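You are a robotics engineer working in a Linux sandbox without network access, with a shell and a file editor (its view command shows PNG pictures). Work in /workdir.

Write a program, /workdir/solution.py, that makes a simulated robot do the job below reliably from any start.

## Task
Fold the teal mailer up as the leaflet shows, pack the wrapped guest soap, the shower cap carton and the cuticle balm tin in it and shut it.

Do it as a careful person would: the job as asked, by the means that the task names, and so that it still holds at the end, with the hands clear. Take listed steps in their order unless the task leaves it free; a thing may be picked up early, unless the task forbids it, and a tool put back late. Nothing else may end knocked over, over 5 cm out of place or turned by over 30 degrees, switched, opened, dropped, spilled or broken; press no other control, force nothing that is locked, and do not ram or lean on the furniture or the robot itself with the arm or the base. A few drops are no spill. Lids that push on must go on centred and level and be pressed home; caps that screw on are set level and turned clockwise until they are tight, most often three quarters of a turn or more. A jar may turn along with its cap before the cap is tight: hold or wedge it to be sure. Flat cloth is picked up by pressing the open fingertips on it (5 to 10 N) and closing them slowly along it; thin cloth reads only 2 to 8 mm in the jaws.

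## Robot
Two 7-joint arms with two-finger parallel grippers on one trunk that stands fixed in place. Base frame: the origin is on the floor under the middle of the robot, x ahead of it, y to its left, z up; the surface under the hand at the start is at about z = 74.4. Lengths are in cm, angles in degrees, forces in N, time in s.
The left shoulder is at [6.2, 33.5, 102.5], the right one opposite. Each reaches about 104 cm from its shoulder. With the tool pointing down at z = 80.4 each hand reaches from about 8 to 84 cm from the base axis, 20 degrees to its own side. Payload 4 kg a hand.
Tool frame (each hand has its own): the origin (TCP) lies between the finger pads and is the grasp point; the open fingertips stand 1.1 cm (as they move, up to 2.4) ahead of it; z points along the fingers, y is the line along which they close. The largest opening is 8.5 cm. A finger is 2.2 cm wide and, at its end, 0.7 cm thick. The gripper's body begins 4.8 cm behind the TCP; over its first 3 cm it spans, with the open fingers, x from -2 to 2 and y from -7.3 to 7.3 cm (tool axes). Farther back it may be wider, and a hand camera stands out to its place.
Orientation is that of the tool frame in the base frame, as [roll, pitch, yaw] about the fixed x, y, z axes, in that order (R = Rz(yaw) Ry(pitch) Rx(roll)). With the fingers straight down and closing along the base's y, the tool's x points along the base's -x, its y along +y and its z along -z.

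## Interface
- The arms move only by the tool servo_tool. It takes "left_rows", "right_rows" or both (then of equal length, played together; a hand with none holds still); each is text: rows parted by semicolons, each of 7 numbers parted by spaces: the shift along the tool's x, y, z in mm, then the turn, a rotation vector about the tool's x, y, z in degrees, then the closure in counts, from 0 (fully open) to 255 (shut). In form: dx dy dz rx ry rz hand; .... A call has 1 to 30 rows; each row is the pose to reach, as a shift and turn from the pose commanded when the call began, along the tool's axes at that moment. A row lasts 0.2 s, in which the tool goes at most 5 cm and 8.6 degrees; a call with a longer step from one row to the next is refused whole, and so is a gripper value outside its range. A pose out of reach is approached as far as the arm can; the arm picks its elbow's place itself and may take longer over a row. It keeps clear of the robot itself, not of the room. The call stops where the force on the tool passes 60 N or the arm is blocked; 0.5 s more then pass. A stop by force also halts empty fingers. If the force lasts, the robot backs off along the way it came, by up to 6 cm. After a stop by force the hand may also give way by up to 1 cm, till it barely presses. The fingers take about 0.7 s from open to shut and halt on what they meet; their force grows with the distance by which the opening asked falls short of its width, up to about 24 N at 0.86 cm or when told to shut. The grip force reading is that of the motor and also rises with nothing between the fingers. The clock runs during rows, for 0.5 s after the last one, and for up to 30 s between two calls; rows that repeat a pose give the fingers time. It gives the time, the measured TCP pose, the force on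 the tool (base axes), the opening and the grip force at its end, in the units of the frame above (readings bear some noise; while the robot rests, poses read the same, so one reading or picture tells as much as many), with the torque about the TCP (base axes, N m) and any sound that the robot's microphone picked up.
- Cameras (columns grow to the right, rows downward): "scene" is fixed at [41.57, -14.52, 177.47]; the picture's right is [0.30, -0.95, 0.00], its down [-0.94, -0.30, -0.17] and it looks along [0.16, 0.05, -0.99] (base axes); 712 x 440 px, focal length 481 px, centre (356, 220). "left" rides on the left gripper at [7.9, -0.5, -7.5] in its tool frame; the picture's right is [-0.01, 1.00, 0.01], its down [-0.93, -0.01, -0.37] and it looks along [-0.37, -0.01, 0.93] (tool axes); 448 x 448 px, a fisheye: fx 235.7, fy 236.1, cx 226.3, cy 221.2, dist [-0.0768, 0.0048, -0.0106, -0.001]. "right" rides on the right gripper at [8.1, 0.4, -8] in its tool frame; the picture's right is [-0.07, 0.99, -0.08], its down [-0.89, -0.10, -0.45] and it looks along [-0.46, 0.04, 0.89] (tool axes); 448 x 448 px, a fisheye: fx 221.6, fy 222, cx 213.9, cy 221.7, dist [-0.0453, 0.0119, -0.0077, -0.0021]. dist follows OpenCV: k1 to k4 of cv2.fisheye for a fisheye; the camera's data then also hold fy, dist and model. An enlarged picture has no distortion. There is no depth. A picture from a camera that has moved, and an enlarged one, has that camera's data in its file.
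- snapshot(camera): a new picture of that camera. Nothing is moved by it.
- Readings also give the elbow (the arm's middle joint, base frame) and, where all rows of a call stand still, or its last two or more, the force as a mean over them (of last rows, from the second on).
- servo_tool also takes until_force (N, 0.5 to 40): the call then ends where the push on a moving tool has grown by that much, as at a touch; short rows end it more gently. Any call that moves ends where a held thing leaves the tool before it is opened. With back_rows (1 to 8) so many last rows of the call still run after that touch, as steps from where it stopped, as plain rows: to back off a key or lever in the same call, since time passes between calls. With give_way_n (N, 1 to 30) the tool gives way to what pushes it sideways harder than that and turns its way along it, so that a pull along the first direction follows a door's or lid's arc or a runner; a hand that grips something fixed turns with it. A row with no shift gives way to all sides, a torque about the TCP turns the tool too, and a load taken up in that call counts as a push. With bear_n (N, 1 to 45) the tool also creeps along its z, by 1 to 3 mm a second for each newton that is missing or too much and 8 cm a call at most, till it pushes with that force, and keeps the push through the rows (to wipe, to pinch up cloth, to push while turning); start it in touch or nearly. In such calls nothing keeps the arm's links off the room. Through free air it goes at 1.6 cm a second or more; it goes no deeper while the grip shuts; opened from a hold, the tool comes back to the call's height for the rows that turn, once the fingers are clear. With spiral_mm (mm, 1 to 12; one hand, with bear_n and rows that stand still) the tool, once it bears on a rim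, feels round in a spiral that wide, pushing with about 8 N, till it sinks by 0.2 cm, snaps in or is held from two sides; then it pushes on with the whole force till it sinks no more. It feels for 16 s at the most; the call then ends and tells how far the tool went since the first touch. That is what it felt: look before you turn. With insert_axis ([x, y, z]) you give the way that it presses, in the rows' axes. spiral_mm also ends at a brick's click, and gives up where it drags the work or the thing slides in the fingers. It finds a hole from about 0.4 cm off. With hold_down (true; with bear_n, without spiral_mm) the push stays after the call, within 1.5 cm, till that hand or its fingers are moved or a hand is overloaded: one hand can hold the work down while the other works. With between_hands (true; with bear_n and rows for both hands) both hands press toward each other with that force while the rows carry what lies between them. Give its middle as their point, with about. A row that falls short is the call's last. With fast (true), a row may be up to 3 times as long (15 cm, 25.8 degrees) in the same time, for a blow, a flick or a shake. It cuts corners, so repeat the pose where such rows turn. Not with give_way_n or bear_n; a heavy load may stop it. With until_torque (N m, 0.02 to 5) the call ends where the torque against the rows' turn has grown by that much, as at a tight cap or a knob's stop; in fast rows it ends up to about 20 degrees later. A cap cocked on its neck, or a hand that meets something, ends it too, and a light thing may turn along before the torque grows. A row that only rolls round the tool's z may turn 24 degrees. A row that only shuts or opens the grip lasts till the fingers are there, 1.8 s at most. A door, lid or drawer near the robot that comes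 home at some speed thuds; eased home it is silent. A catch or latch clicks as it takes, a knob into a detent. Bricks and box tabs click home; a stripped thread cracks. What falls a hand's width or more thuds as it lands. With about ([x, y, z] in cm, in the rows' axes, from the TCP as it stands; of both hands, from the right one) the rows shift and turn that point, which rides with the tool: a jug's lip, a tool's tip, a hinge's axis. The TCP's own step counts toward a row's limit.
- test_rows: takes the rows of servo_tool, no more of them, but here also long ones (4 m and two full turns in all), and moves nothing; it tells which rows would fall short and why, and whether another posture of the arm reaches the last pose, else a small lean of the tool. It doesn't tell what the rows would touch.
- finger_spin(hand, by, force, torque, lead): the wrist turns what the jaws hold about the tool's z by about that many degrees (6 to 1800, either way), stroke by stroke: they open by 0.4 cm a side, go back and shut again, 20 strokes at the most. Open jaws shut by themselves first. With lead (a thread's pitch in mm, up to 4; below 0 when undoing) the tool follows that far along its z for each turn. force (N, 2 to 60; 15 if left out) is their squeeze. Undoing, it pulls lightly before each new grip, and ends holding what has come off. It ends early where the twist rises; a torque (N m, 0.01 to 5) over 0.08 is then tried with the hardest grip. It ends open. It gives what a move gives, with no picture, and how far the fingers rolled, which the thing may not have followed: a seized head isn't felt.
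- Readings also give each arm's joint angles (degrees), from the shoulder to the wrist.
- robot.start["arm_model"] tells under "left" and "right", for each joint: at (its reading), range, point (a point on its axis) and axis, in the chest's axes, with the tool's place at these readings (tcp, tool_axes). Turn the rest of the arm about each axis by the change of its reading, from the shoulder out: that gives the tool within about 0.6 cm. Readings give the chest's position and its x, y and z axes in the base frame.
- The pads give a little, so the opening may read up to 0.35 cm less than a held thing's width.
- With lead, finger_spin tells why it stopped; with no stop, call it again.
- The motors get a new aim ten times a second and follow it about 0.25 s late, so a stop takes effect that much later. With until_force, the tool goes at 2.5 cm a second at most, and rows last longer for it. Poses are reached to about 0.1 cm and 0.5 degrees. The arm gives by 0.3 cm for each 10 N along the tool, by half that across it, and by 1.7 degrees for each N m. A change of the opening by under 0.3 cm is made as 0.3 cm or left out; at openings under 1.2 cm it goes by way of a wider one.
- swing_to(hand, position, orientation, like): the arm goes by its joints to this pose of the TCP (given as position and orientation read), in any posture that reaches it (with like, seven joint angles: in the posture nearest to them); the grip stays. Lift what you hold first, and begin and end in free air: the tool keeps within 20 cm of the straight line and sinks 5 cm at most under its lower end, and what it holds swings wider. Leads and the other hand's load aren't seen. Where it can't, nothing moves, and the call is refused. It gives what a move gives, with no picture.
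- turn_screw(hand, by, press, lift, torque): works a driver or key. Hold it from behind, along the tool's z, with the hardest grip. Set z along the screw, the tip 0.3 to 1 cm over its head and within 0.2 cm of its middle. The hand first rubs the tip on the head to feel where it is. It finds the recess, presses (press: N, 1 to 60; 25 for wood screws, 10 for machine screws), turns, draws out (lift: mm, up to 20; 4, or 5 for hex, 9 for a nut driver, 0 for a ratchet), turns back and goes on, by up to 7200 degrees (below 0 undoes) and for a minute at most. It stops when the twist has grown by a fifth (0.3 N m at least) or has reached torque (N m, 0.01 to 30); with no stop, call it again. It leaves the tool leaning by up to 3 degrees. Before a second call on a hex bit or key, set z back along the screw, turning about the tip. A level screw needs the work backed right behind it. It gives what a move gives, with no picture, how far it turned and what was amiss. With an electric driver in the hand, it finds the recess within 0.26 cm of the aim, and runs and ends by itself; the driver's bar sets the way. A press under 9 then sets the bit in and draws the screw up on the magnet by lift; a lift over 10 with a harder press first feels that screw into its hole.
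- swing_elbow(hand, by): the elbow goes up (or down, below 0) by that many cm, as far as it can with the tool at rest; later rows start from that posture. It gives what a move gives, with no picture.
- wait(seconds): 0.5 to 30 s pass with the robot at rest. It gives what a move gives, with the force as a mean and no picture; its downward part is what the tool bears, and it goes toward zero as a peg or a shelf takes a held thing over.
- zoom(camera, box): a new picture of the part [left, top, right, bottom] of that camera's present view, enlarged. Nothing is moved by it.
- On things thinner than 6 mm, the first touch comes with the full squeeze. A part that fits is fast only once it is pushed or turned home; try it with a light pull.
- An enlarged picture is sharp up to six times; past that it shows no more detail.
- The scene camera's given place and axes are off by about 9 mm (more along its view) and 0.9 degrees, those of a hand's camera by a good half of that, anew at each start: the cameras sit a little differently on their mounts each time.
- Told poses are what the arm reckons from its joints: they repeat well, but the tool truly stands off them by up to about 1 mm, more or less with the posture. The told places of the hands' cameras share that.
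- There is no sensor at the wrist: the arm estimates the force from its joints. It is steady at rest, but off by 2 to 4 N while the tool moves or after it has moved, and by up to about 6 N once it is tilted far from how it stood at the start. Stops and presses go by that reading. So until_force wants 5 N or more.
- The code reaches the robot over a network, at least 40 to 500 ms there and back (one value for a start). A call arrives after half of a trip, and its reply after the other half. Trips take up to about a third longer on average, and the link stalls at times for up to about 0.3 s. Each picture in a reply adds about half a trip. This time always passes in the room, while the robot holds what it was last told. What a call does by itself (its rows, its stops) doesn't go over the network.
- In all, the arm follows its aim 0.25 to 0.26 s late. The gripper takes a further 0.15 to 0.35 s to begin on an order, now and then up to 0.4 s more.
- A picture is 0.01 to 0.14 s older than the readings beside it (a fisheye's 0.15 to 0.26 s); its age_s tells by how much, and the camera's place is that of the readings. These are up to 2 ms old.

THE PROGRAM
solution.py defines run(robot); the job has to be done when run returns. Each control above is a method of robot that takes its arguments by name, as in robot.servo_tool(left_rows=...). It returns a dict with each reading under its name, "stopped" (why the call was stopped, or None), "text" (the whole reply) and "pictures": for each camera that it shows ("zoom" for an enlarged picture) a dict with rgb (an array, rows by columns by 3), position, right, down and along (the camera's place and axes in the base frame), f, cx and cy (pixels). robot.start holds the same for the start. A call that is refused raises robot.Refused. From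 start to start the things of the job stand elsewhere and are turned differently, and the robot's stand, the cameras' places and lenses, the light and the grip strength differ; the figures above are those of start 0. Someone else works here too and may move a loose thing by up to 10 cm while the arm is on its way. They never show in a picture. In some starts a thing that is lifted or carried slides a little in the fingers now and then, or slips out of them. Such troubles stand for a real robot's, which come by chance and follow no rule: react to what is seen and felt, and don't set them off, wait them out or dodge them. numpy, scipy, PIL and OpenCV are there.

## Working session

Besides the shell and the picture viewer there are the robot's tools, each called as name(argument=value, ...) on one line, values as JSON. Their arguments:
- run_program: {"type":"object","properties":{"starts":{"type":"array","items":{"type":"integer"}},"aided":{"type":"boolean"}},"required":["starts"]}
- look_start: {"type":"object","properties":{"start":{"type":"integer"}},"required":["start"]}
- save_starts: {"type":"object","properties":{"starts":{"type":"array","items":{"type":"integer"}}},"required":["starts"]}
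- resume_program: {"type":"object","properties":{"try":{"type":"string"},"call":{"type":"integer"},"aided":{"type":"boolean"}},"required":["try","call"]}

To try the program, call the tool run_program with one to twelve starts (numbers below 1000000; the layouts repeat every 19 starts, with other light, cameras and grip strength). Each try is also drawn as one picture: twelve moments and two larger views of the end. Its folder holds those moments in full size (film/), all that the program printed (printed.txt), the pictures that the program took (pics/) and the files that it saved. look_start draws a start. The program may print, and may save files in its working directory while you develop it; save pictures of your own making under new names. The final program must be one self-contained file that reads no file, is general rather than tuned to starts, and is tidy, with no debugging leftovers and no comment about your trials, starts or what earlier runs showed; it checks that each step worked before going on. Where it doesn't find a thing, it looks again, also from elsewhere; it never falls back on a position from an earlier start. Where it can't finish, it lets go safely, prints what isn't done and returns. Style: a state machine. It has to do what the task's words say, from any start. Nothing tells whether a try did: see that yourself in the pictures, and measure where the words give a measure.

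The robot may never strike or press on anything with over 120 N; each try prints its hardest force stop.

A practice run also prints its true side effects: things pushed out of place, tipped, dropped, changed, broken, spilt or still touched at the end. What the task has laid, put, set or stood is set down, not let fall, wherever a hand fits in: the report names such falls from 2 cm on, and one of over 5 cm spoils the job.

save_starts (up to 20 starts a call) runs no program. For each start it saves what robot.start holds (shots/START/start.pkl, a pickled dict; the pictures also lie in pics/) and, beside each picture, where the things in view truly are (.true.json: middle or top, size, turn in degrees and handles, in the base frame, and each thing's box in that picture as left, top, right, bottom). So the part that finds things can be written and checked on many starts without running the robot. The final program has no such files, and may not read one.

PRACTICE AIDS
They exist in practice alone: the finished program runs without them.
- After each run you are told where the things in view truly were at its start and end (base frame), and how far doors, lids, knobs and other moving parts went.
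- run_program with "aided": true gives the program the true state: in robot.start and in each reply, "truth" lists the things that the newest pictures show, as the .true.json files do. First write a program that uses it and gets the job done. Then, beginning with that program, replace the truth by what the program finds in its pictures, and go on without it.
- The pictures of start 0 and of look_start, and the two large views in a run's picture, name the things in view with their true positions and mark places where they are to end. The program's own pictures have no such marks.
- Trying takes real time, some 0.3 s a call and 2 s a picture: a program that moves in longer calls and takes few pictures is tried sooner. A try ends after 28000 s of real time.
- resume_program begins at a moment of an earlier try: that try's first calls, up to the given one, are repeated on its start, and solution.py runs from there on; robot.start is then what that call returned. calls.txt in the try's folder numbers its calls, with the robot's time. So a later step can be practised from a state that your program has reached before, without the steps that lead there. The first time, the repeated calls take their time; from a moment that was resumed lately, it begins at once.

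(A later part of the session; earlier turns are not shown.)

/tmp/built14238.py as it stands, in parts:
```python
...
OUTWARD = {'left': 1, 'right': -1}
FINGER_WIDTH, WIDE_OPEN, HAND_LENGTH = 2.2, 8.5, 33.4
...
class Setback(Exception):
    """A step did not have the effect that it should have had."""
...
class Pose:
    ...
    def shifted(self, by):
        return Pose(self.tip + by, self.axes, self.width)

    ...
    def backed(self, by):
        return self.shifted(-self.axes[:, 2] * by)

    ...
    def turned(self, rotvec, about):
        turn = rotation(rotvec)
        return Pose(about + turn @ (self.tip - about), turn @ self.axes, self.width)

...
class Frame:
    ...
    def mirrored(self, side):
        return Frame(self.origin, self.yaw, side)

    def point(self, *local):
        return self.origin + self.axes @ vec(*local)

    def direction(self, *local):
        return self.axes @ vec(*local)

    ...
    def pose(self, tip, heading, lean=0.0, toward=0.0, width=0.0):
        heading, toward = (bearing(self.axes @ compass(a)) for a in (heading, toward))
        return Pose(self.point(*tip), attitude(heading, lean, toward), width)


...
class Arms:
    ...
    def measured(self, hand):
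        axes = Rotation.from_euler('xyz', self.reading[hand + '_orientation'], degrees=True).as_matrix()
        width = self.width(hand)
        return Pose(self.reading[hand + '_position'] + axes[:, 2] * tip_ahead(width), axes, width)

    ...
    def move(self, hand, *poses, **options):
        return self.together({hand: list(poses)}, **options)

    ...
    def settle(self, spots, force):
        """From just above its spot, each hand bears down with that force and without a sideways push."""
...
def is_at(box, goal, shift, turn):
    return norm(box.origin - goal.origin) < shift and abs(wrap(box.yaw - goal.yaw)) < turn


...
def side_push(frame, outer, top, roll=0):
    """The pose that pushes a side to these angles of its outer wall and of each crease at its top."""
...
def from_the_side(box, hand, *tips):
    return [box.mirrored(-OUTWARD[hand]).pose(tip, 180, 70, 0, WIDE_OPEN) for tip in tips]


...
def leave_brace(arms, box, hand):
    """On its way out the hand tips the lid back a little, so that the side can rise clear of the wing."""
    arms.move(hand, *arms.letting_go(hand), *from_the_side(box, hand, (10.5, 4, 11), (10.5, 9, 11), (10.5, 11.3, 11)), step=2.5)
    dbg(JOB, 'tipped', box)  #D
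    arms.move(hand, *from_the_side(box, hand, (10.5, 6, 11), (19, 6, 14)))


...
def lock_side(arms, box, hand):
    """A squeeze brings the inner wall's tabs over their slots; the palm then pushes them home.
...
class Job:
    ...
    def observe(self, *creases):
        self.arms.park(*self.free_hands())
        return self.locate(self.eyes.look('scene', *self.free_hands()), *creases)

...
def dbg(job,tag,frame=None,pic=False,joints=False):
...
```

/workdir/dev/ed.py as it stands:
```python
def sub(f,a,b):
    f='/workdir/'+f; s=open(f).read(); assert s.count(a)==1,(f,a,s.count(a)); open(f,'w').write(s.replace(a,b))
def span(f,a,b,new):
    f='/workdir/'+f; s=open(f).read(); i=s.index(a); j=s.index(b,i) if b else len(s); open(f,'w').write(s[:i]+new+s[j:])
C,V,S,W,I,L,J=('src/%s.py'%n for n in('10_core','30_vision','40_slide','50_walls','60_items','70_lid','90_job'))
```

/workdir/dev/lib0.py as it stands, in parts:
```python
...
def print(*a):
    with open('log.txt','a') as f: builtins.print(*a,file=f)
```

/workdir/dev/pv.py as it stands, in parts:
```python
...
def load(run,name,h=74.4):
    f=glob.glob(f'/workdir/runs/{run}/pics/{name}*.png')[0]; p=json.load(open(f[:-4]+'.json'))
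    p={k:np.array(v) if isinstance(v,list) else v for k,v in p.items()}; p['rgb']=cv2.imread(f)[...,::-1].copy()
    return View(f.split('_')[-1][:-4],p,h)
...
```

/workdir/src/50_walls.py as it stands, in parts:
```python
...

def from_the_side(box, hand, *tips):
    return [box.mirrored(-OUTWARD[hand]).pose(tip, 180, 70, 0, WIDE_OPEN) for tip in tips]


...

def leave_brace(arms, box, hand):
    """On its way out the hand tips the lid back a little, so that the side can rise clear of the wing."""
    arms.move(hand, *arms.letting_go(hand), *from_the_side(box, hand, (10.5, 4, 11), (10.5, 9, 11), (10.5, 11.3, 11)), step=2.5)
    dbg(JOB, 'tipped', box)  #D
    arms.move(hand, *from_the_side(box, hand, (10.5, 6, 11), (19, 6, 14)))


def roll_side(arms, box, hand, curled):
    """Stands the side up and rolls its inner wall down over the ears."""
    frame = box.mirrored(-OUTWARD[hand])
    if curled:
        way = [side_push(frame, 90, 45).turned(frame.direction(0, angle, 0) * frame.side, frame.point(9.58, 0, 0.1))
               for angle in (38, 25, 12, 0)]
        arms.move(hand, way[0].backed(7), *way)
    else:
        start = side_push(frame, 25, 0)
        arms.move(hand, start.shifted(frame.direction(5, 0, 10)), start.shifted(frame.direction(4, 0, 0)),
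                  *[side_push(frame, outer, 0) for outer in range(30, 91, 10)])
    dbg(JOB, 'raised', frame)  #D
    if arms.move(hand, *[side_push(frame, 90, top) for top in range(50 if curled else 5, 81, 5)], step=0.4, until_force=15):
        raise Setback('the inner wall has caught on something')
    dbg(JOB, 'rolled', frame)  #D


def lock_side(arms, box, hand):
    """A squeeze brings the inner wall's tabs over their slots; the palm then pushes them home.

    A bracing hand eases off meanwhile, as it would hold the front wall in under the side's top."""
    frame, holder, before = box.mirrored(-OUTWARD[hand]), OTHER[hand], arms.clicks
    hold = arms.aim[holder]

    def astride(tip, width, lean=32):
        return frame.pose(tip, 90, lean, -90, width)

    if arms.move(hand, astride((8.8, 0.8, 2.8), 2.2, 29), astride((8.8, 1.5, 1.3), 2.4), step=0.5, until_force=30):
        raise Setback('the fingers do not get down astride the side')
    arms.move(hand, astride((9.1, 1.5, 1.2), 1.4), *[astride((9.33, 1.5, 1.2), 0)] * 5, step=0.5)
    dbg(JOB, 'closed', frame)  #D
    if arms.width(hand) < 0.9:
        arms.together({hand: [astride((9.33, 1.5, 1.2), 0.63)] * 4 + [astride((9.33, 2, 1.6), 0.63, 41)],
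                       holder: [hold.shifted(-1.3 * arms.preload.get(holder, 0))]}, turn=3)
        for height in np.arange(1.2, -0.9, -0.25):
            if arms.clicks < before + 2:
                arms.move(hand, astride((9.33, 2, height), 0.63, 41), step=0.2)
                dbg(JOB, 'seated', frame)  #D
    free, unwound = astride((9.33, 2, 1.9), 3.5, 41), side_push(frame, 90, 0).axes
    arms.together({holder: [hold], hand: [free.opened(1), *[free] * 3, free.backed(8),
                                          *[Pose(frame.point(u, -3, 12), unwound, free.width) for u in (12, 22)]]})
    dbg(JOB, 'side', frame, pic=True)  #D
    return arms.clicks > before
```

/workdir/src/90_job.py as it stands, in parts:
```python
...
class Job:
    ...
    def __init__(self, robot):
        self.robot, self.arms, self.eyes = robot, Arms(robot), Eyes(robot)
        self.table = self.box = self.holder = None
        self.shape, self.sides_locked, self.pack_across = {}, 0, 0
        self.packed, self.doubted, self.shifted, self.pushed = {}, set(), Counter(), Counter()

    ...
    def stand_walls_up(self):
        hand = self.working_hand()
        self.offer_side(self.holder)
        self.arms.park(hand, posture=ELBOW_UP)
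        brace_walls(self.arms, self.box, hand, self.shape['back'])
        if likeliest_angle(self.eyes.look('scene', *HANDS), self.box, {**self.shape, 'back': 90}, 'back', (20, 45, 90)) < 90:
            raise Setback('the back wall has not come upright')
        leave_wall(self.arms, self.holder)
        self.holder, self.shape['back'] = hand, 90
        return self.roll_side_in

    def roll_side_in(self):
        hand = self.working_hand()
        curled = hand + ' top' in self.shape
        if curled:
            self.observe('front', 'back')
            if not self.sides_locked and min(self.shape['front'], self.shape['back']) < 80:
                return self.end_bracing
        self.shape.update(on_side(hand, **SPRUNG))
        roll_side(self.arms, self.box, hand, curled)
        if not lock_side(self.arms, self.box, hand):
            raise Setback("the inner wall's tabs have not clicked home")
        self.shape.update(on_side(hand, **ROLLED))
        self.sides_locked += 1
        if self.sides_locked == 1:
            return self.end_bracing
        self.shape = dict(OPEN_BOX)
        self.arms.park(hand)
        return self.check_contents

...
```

```bash
cd /workdir/dev && python3 - <<'E'
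from ed import *
span(W,"def from_the_side(","def leave_brace(",'''def from_the_side(box, hand, *tips, lean=70):
    return [box.mirrored(-OUTWARD[hand]).pose(tip, 180, lean, 0, WIDE_OPEN) for tip in tips]


def brace_walls(arms, box, hand, back_angle, slack):
    """One finger stands the back wall up from behind, the other presses the front ear down.

    The hand ends nearly level, so that its knuckles pass under the lid's wing."""
    low, v = np.interp(back_angle, (28, 44), (3.4, 5.5)), 1.65 + slack
    behind = from_the_side(box, hand, (21, 6, 12), (17, 13.5, low), (10.3, 13.5, low), (10.3, 9, 6.5))
    *way, spot = from_the_side(box, hand, (10, 6, 8), (8.4, v, 7.5), (8.4, v, 6.9), (8.4, v, 6.35), lean=79)
    arms.move(hand, *behind, *way)
    dbg(JOB, 'upright', box, joints=True)  #D
    arms.settle({hand: spot}, 10)
    dbg(JOB, 'held', box, pic=True)  #D
    if abs(arms.measured(hand).tip[2] - spot.tip[2]) > 0.6:
        raise Setback('the fingers have not come to rest on the ears')


''')
span(W,"def roll_side(","def lock_side(",'''def raise_side(arms, box, hand):
    """Stands the creased side up. Where it catches on the lid's wing, it is let down again; tells which."""
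    frame = box.mirrored(-OUTWARD[hand])
    way = [side_push(frame, 25, 0).shifted(frame.direction(out, 0, up)) for out, up in ((5, 10), (4, 0))]
    way += [side_push(frame, outer, 0) for outer in (30, 40, 50, 60)]
    arms.move(hand, *way)
    caught = arms.move(hand, *[side_push(frame, outer, 0) for outer in (70, 78, 86)], step=0.5, until_force=7)
    dbg(JOB, 'past wing %s' % caught, frame)  #D
    arms.move(hand, *way[::-1] if caught else [side_push(frame, 90, 0)])
    return not caught


def roll_side(arms, box, hand, curled):
    """Rolls the side's inner wall down over the ears. A side that has sprung back curled is stood up first."""
    frame = box.mirrored(-OUTWARD[hand])
    if curled:
        way = [side_push(frame, 90, 45).turned(frame.direction(0, angle, 0) * frame.side, frame.point(9.58, 0, 0.1))
               for angle in (38, 25, 12, 0)]
        arms.move(hand, way[0].backed(7), *way)
    dbg(JOB, 'raised', frame)  #D
    rolling = [side_push(frame, 90, top) for top in range(50 if curled else 5, 81, 5)]
    if arms.move(hand, *rolling, step=0.4, until_force=15):
        raise Setback('the inner wall has caught on something')
    dbg(JOB, 'rolled', frame)  #D


''')
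sub(J,"self.shape, self.sides_locked, self.pack_across = {}, 0, 0","self.shape, self.sides_locked, self.brace_slack, self.pack_across = {}, 0, 0, 0")
sub(J,"brace_walls(self.arms, self.box, hand, self.shape['back'])","brace_walls(self.arms, self.box, hand, self.shape['back'], self.brace_slack)")
sub(J,"""            self.observe('front', 'back')
            if not self.sides_locked and min(self.shape['front'], self.shape['back']) < 80:
                return self.end_bracing
""","""            braced_at = self.box
            self.observe('front', 'back')
            square = min(self.shape['front'], self.shape['back']) > 80 and is_at(self.box, braced_at, 1.2, 3)
            if not (square or self.sides_locked):
                return self.end_bracing
        elif not raise_side(self.arms, self.box, hand):
            if self.sides_locked or self.brace_slack > 0.5:
                raise Setback("the side catches on the lid's wing")
            self.brace_slack += 0.2
            return self.end_bracing
""")
E
cd /workdir; python3 -c "
import pickle
print(pickle.load(open('shots/0/start.pkl','rb'))['arm_model']['left']['range'])"
cat > dev/catch.py <<'E'
PICS=False
_rs=raise_side; _n=[0]
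def raise_side(arms,box,hand):
    _n[0]+=1
    if _n[0]>1: return _rs(arms,box,hand)
    mv=arms.move
    def fake(*a,**k): return mv(*a,**k) or 'until_force' in k
    arms.move=fake
    try: return _rs(arms,box,hand)
    finally: del arms.move
E
(dev/M catch.py "layout=17,muc=.27,quiet=0" 2>&1 | sed -n '/== stand_walls_up/,/== check_contents/p' | sed -E 's/WARN.*swing.*//; s/ t=[0-9]+//; s/[lr]\.pad[01]\/fw:2[0-9] ?//g' | cut -c1-290 | head -32) 
```

```text
[[-175.0, 175.0], [-126.0, 126.0], [-175.0, 175.0], [2.0, 145.0], [-175.0, 175.0], [-117.0, 117.0], [-175.0, 175.0]]
== stand_walls_up #211 wide 55  >> 
upright #214 |l[-8.4 1.7 6.9] F[0 0 0] w8.50[-35 73 -27 92 -51 66 152] |r[ 4.2 -5.6 3.3] F[0 0 0] w0.17[ -2 54 -50 105 36 23 30] |M[0.1 0. 0.2] -0 1 bw=91 fw=89 lbe=89 lfe=88 llw=4 low=2 l=2 rbe=88 rfe=88 row=38  >> l.inlink1/llw:1 
held #216 |l[-8.4 1.7 6.3] F[0 1 9] w8.50 |r[ 4.2 -5.6 3.3] F[ 0 0 -1] w0.17 |M[ 0.1 -0. 0.2] -0 1 bw=88 fw=91 lbe=89 lfe=88 llw=1 low=2 rbe=88 rfe=88 row=38  >> l.inlink1/llw:1 l.pad0/lfe:9 l.pad1/bw:0 
== roll_side_in #221 wide 41  >> l.pad0/lfe:8 
past wing True #223 |l[-8.4 1.7 6.2] F[0 1 7] w8.50 |r[10.8 -0.5 9.2] F[0 0 0] w0.00 |M[ 0.1 -0.1 0.2] -0 1 bw=87 fw=92 lbe=89 lfe=84 llw=2 low=1 l=1 rbe=89 rfe=89 riw=4 row=84 rwt=5  >> l.inlink1/llw:1 l.pad0/lfe:8 lfe/low:2 r.pad1/riw:0 WARN {'r:wide': 62.2}
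== end_bracing #224 wide 61  >> l.pad0/lfe:8 l.pad1/bw:0 lfe/low:2 r.inlink1/riw:6 r.pad1/riw:0 WARN {'r:wide': 62.1}
fit #229 r=59 [51. 7.8 74.8] -90.4 match 0.75 |M[-0.1 -0.1 0.1] 0.0 bw=87 fw=92 lbe=89 lfe=80 llw=1 rbe=88 rfe=89 row=38  >> l.pad0/lfe:7 WARN {'r:wide': 58.3}
tipped #231 |l[-10.5 11.3 11. ] F[0 0 0] w8.50 |r[ 4.2 -5.6 3.3] F[0 0 0] w0.17 |M[-0.1 0. 0.1] -0 0 bw=59 fw=90 lbe=89 lfe=87 low=2 l=-2 rbe=88 rfe=88 row=38  >> l.inlink1/llw:2 l.pad0/lfe:8 l.pad1/bw:0 
fit #237 r=60 [51. 7.9 74.8] -90.4 match 0.79 back=56 |M[ 0. -0. 0.1] 0.1 bw=57 fw=89 lbe=89 lfe=88 low=2 l=-2 rbe=88 rfe=88 row=38  >> l.pad1/llw:0 
== stand_walls_up #237 wide 55
upright #240 |l[-8.4 1.9 6.9] F[0 0 0] w8.50[-35 74 -27 92 -51 66 151] |r[ 4.2 -5.6 3.3] F[1 0 0] w0.17[ -2 54 -50 105 36 23 30] |M[-0. 0. 0.1] -0 0 bw=90 fw=90 lbe=89 lfe=88 llw=4 low=2 l=2 rbe=88 rfe=88 row=38  >> l.inlink1/llw:3 
held #242 |l[-8.4 1.9 6.2] F[0 1 9] w8.49 |r[ 4.2 -5.6 3.3] F[0 0 0] w0.17 |M[-0. 0. 0.1] -0 0 bw=86 fw=91 lbe=89 lfe=87 llw=3 low=2 l=1 rbe=88 rfe=88 row=38  >> l.inlink1/llw:1 l.pad0/lfe:8 
== roll_side_in #247 wide 41  >> l.inlink1/llw:0 l.pad0/lfe:8 
past wing False #249 |l[-8.4 1.9 6.2] F[0 1 7] w8.49 |r[10.8 -0.5 9.2] F[0 0 0] w0.00 |M[-0. -0.1 0.2] -1 0 bw=86 fw=92 lbe=89 lfe=85 llw=4 l=1 rbe=88 rfe=89 riw=4 row=84 rwt=5  >> l.inlink1/llw:1 l.pad0/lfe:8 r.pad1/riw:0 WARN {'r:wide': 62.2}
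raised #250 |l[-8.4 1.9 6.2] F[0 1 7] w8.49 |r[10.2 -0.5 9.3] F[0 0 0] w0.00 |M[-0. -0.1 0.2] -1 0 bw=86 fw=92 lbe=89 lfe=85 llw=4 l=1 rbe=89 rfe=89 riw=5 row=87 rwt=5  >> l.inlink1/llw:1 l.pad0/lfe:8 r.pad1/riw:0
rolled #251 |l[-8.4 1.9 6.2] F[0 1 7] w8.49 |r[ 8.8 -0.5 3.4] F[-1 0 1] w1.84 |M[-0. -0.1 0.1] -1 0 bw=86 fw=92 lbe=89 lfe=80 llw=2 l=1 rbe=89 rfe=90 riw=60 row=89 rwt=100  >> base/rfe:2 l.inlink1/llw:1 l.pad0/lfe:8 lfe/low:2 r.pad0/row:8 r.pad1/riw:2 rfe/row:4
  ! heard: click, click
closed #253 |l[-8.4 1.9 6.1] F[0 0 7] w8.50 |r[9.3 1.5 1.2] F[0 0 1] w0.62 |M[-0.1 -0.2 0.1] -1 0 bw=85 fw=92 lbe=89 lfe=80 llw=3 l=1 rbe=89 rfe=89 riw=92 row=90 rwt=89  >> base/rfe:3 l.inlink1/llw:1 l.pad0/lfe:8 r.pad0/row:25 r.pad1/riw:27 rbe/riw:3 rfe/riw:3
side #255 |l[-8.4 2. 6.1] F[0 2 7] w8.47 |r[22. -3. 12.] F[0 0 0] w3.50 |M[-0. 0. 0.1] -1 0 bw=86 fw=91 lbe=89 lfe=73 llw=3 low=3 l=1 rbe=89 rfe=89 riw=91 row=90 rwt=89  >> l.inlink1/llw:1 l.pad0/lfe:8 r.pad0/row:5 r.pad1/riw:6
== end_bracing #255 wide 55
fit #260 r=66 [51.1 8. 74.8] -90.5 match 0.71 |M[-0. -0.1 0.1] -0.1 bw=86 fw=92 lbe=89 lfe=71 llw=3 l=1 rbe=89 rfe=89 riw=91 row=90 rwt=89  >> l.pad0/lfe:7 WARN {'r:wide': 62.4}
tipped #262 |l[-10.5 11.3 11. ] F[0 0 0] w8.50 |r[ 4.2 -5.6 3.3] F[0 0 1] w0.17 |M[-0. 0. 0.1] -0 0 bw=84 fw=89 lbe=89 lfe=87 llw=-3 low=2 l=-3 rbe=89 rfe=89 riw=92 row=90 rwt=88  >> l.inlink1/llw:2 l.pad0/lfe:7 l.pad0/llw:0 rbe/rwt:2
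== bend_side_up #264 wide 61  >> 
nudged #266 |l[24.8 -0.5 9.5] F[0 0 0] w0.00 |r[-4.2 -5.6 3.3] F[0 0 0] w0.17 |M[0.1 0. 0.1] 0 0 bw=84 fw=89 lbe=89 lfe=89 low=2 rbe=89 rfe=89 riw=92 row=90 rwt=88  >> 
tipped #267 |l[24.8 -0.5 1.8] F[0 0 0] w0.00 |r[-5.7 -5.9 4.9] F[0 0 0] w0.17 |M[-0.6 0. 3.3] 0 19 bw=84 fw=84 lbe=89 lfe=89 low=3 rbe=89 rfe=89 riw=92 row=90 rwt=88  >> WARN {'r:wide': 64.1}
under #268 |l[18.4 -0.5 4.4] F[0 0 0] w0.00[ -19 57 -19 133 -124 50 124] |r[-5.6 -5.9 4.9] F[0 0 0] w0.17[-50 72 -68 120 43 21 59] |M[-0.6 0. 3.3] 0 19 bw=84 fw=84 lbe=89 lfe=89 low=3 rbe=89 rfe=89 riw=92 row=90 rwt=88  >> 
raised #269 |l[10.2 -0.5 9.3] F[0 0 0] w0.00 |r[-4.2 -5.9 3.3] F[0 0 0] w0.17 |M[0. 0. 0.1] 0 0 bw=84 fw=84 lbe=89 lfe=89 liw=5 low=88 lwt=6 rbe=90 rfe=89 riw=92 row=90 rwt=88  >> l.inlink0/liw:1 l.pad0/liw:1 WARN {'r:wide': 64.1}
fit #276 r=70 [51. -8. 74.8] -90.1 match 0.58 left outer=38 |M[-0.1 -0. 0.1] 0.0 bw=84 fw=89 lbe=89 lfe=88 low=38 rbe=90 rfe=89 riw=92 row=90 rwt=88  >> l.inlink0/liw:1 l.pad0/liw:1 
== roll_side_in #276 wide 64
past wing False #278 |l[10.8 -0.5 9.2] F[0 0 0] w0.00 |r[-4.2 -5.6 3.3] F[0 0 1] w0.17 |M[0.1 0. 0.2] 0 0 bw=84 fw=89 lbe=89 lfe=89 liw=4 low=85 lwt=5 rbe=90 rfe=89 riw=92 row=90 rwt=88  >> l.pad0/liw:1 WARN {'l:wide': 63.5}
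raised #279 |l[10.2 -0.5 9.3] F[0 0 0] w0.00 |r[-4.2 -5.6 3.3] F[0 0 1] w0.17 |M[0.1 0. 0.2] 0 0 bw=84 fw=89 lbe=89 lfe=89 liw=5 low=88 lwt=6 rbe=90 rfe=89 riw=92 row=90 rwt=88  >> l.pad0/liw:0 
rolled #280 |l[ 8.9 -0.5 3.4] F[0 0 1] w1.85 |r[-4.2 -5.6 3.3] F[0 0 0] w0.17 |M[0. 0. 0.1] -0 0 bw=84 fw=90 lbe=89 lfe=90 liw=66 low=89 lwt=94 rbe=89 rfe=89 riw=91 row=90 rwt=89  >> l.pad0/liw:1 l.pad1/low:5 lbe/lwt:3 
```

```bash
cd /workdir && sed -i "s/    if _n\[0\]>1: return/    if _n[0]>1 or round(JOB.robot.start['left_position'][1]*100)%3: return/" dev/catch.py && cat dev/catch.py && dev/B catch.py
```

```text
PICS=False
_rs=raise_side; _n=[0]
def raise_side(arms,box,hand):
    _n[0]+=1
    if _n[0]>1 or round(JOB.robot.start['left_position'][1]*100)%3: return _rs(arms,box,hand)
    mv=arms.move
    def fake(*a,**k): return mv(*a,**k) or 'until_force' in k
    arms.move=fake
    try: return _rs(arms,box,hand)
    finally: del arms.move
```

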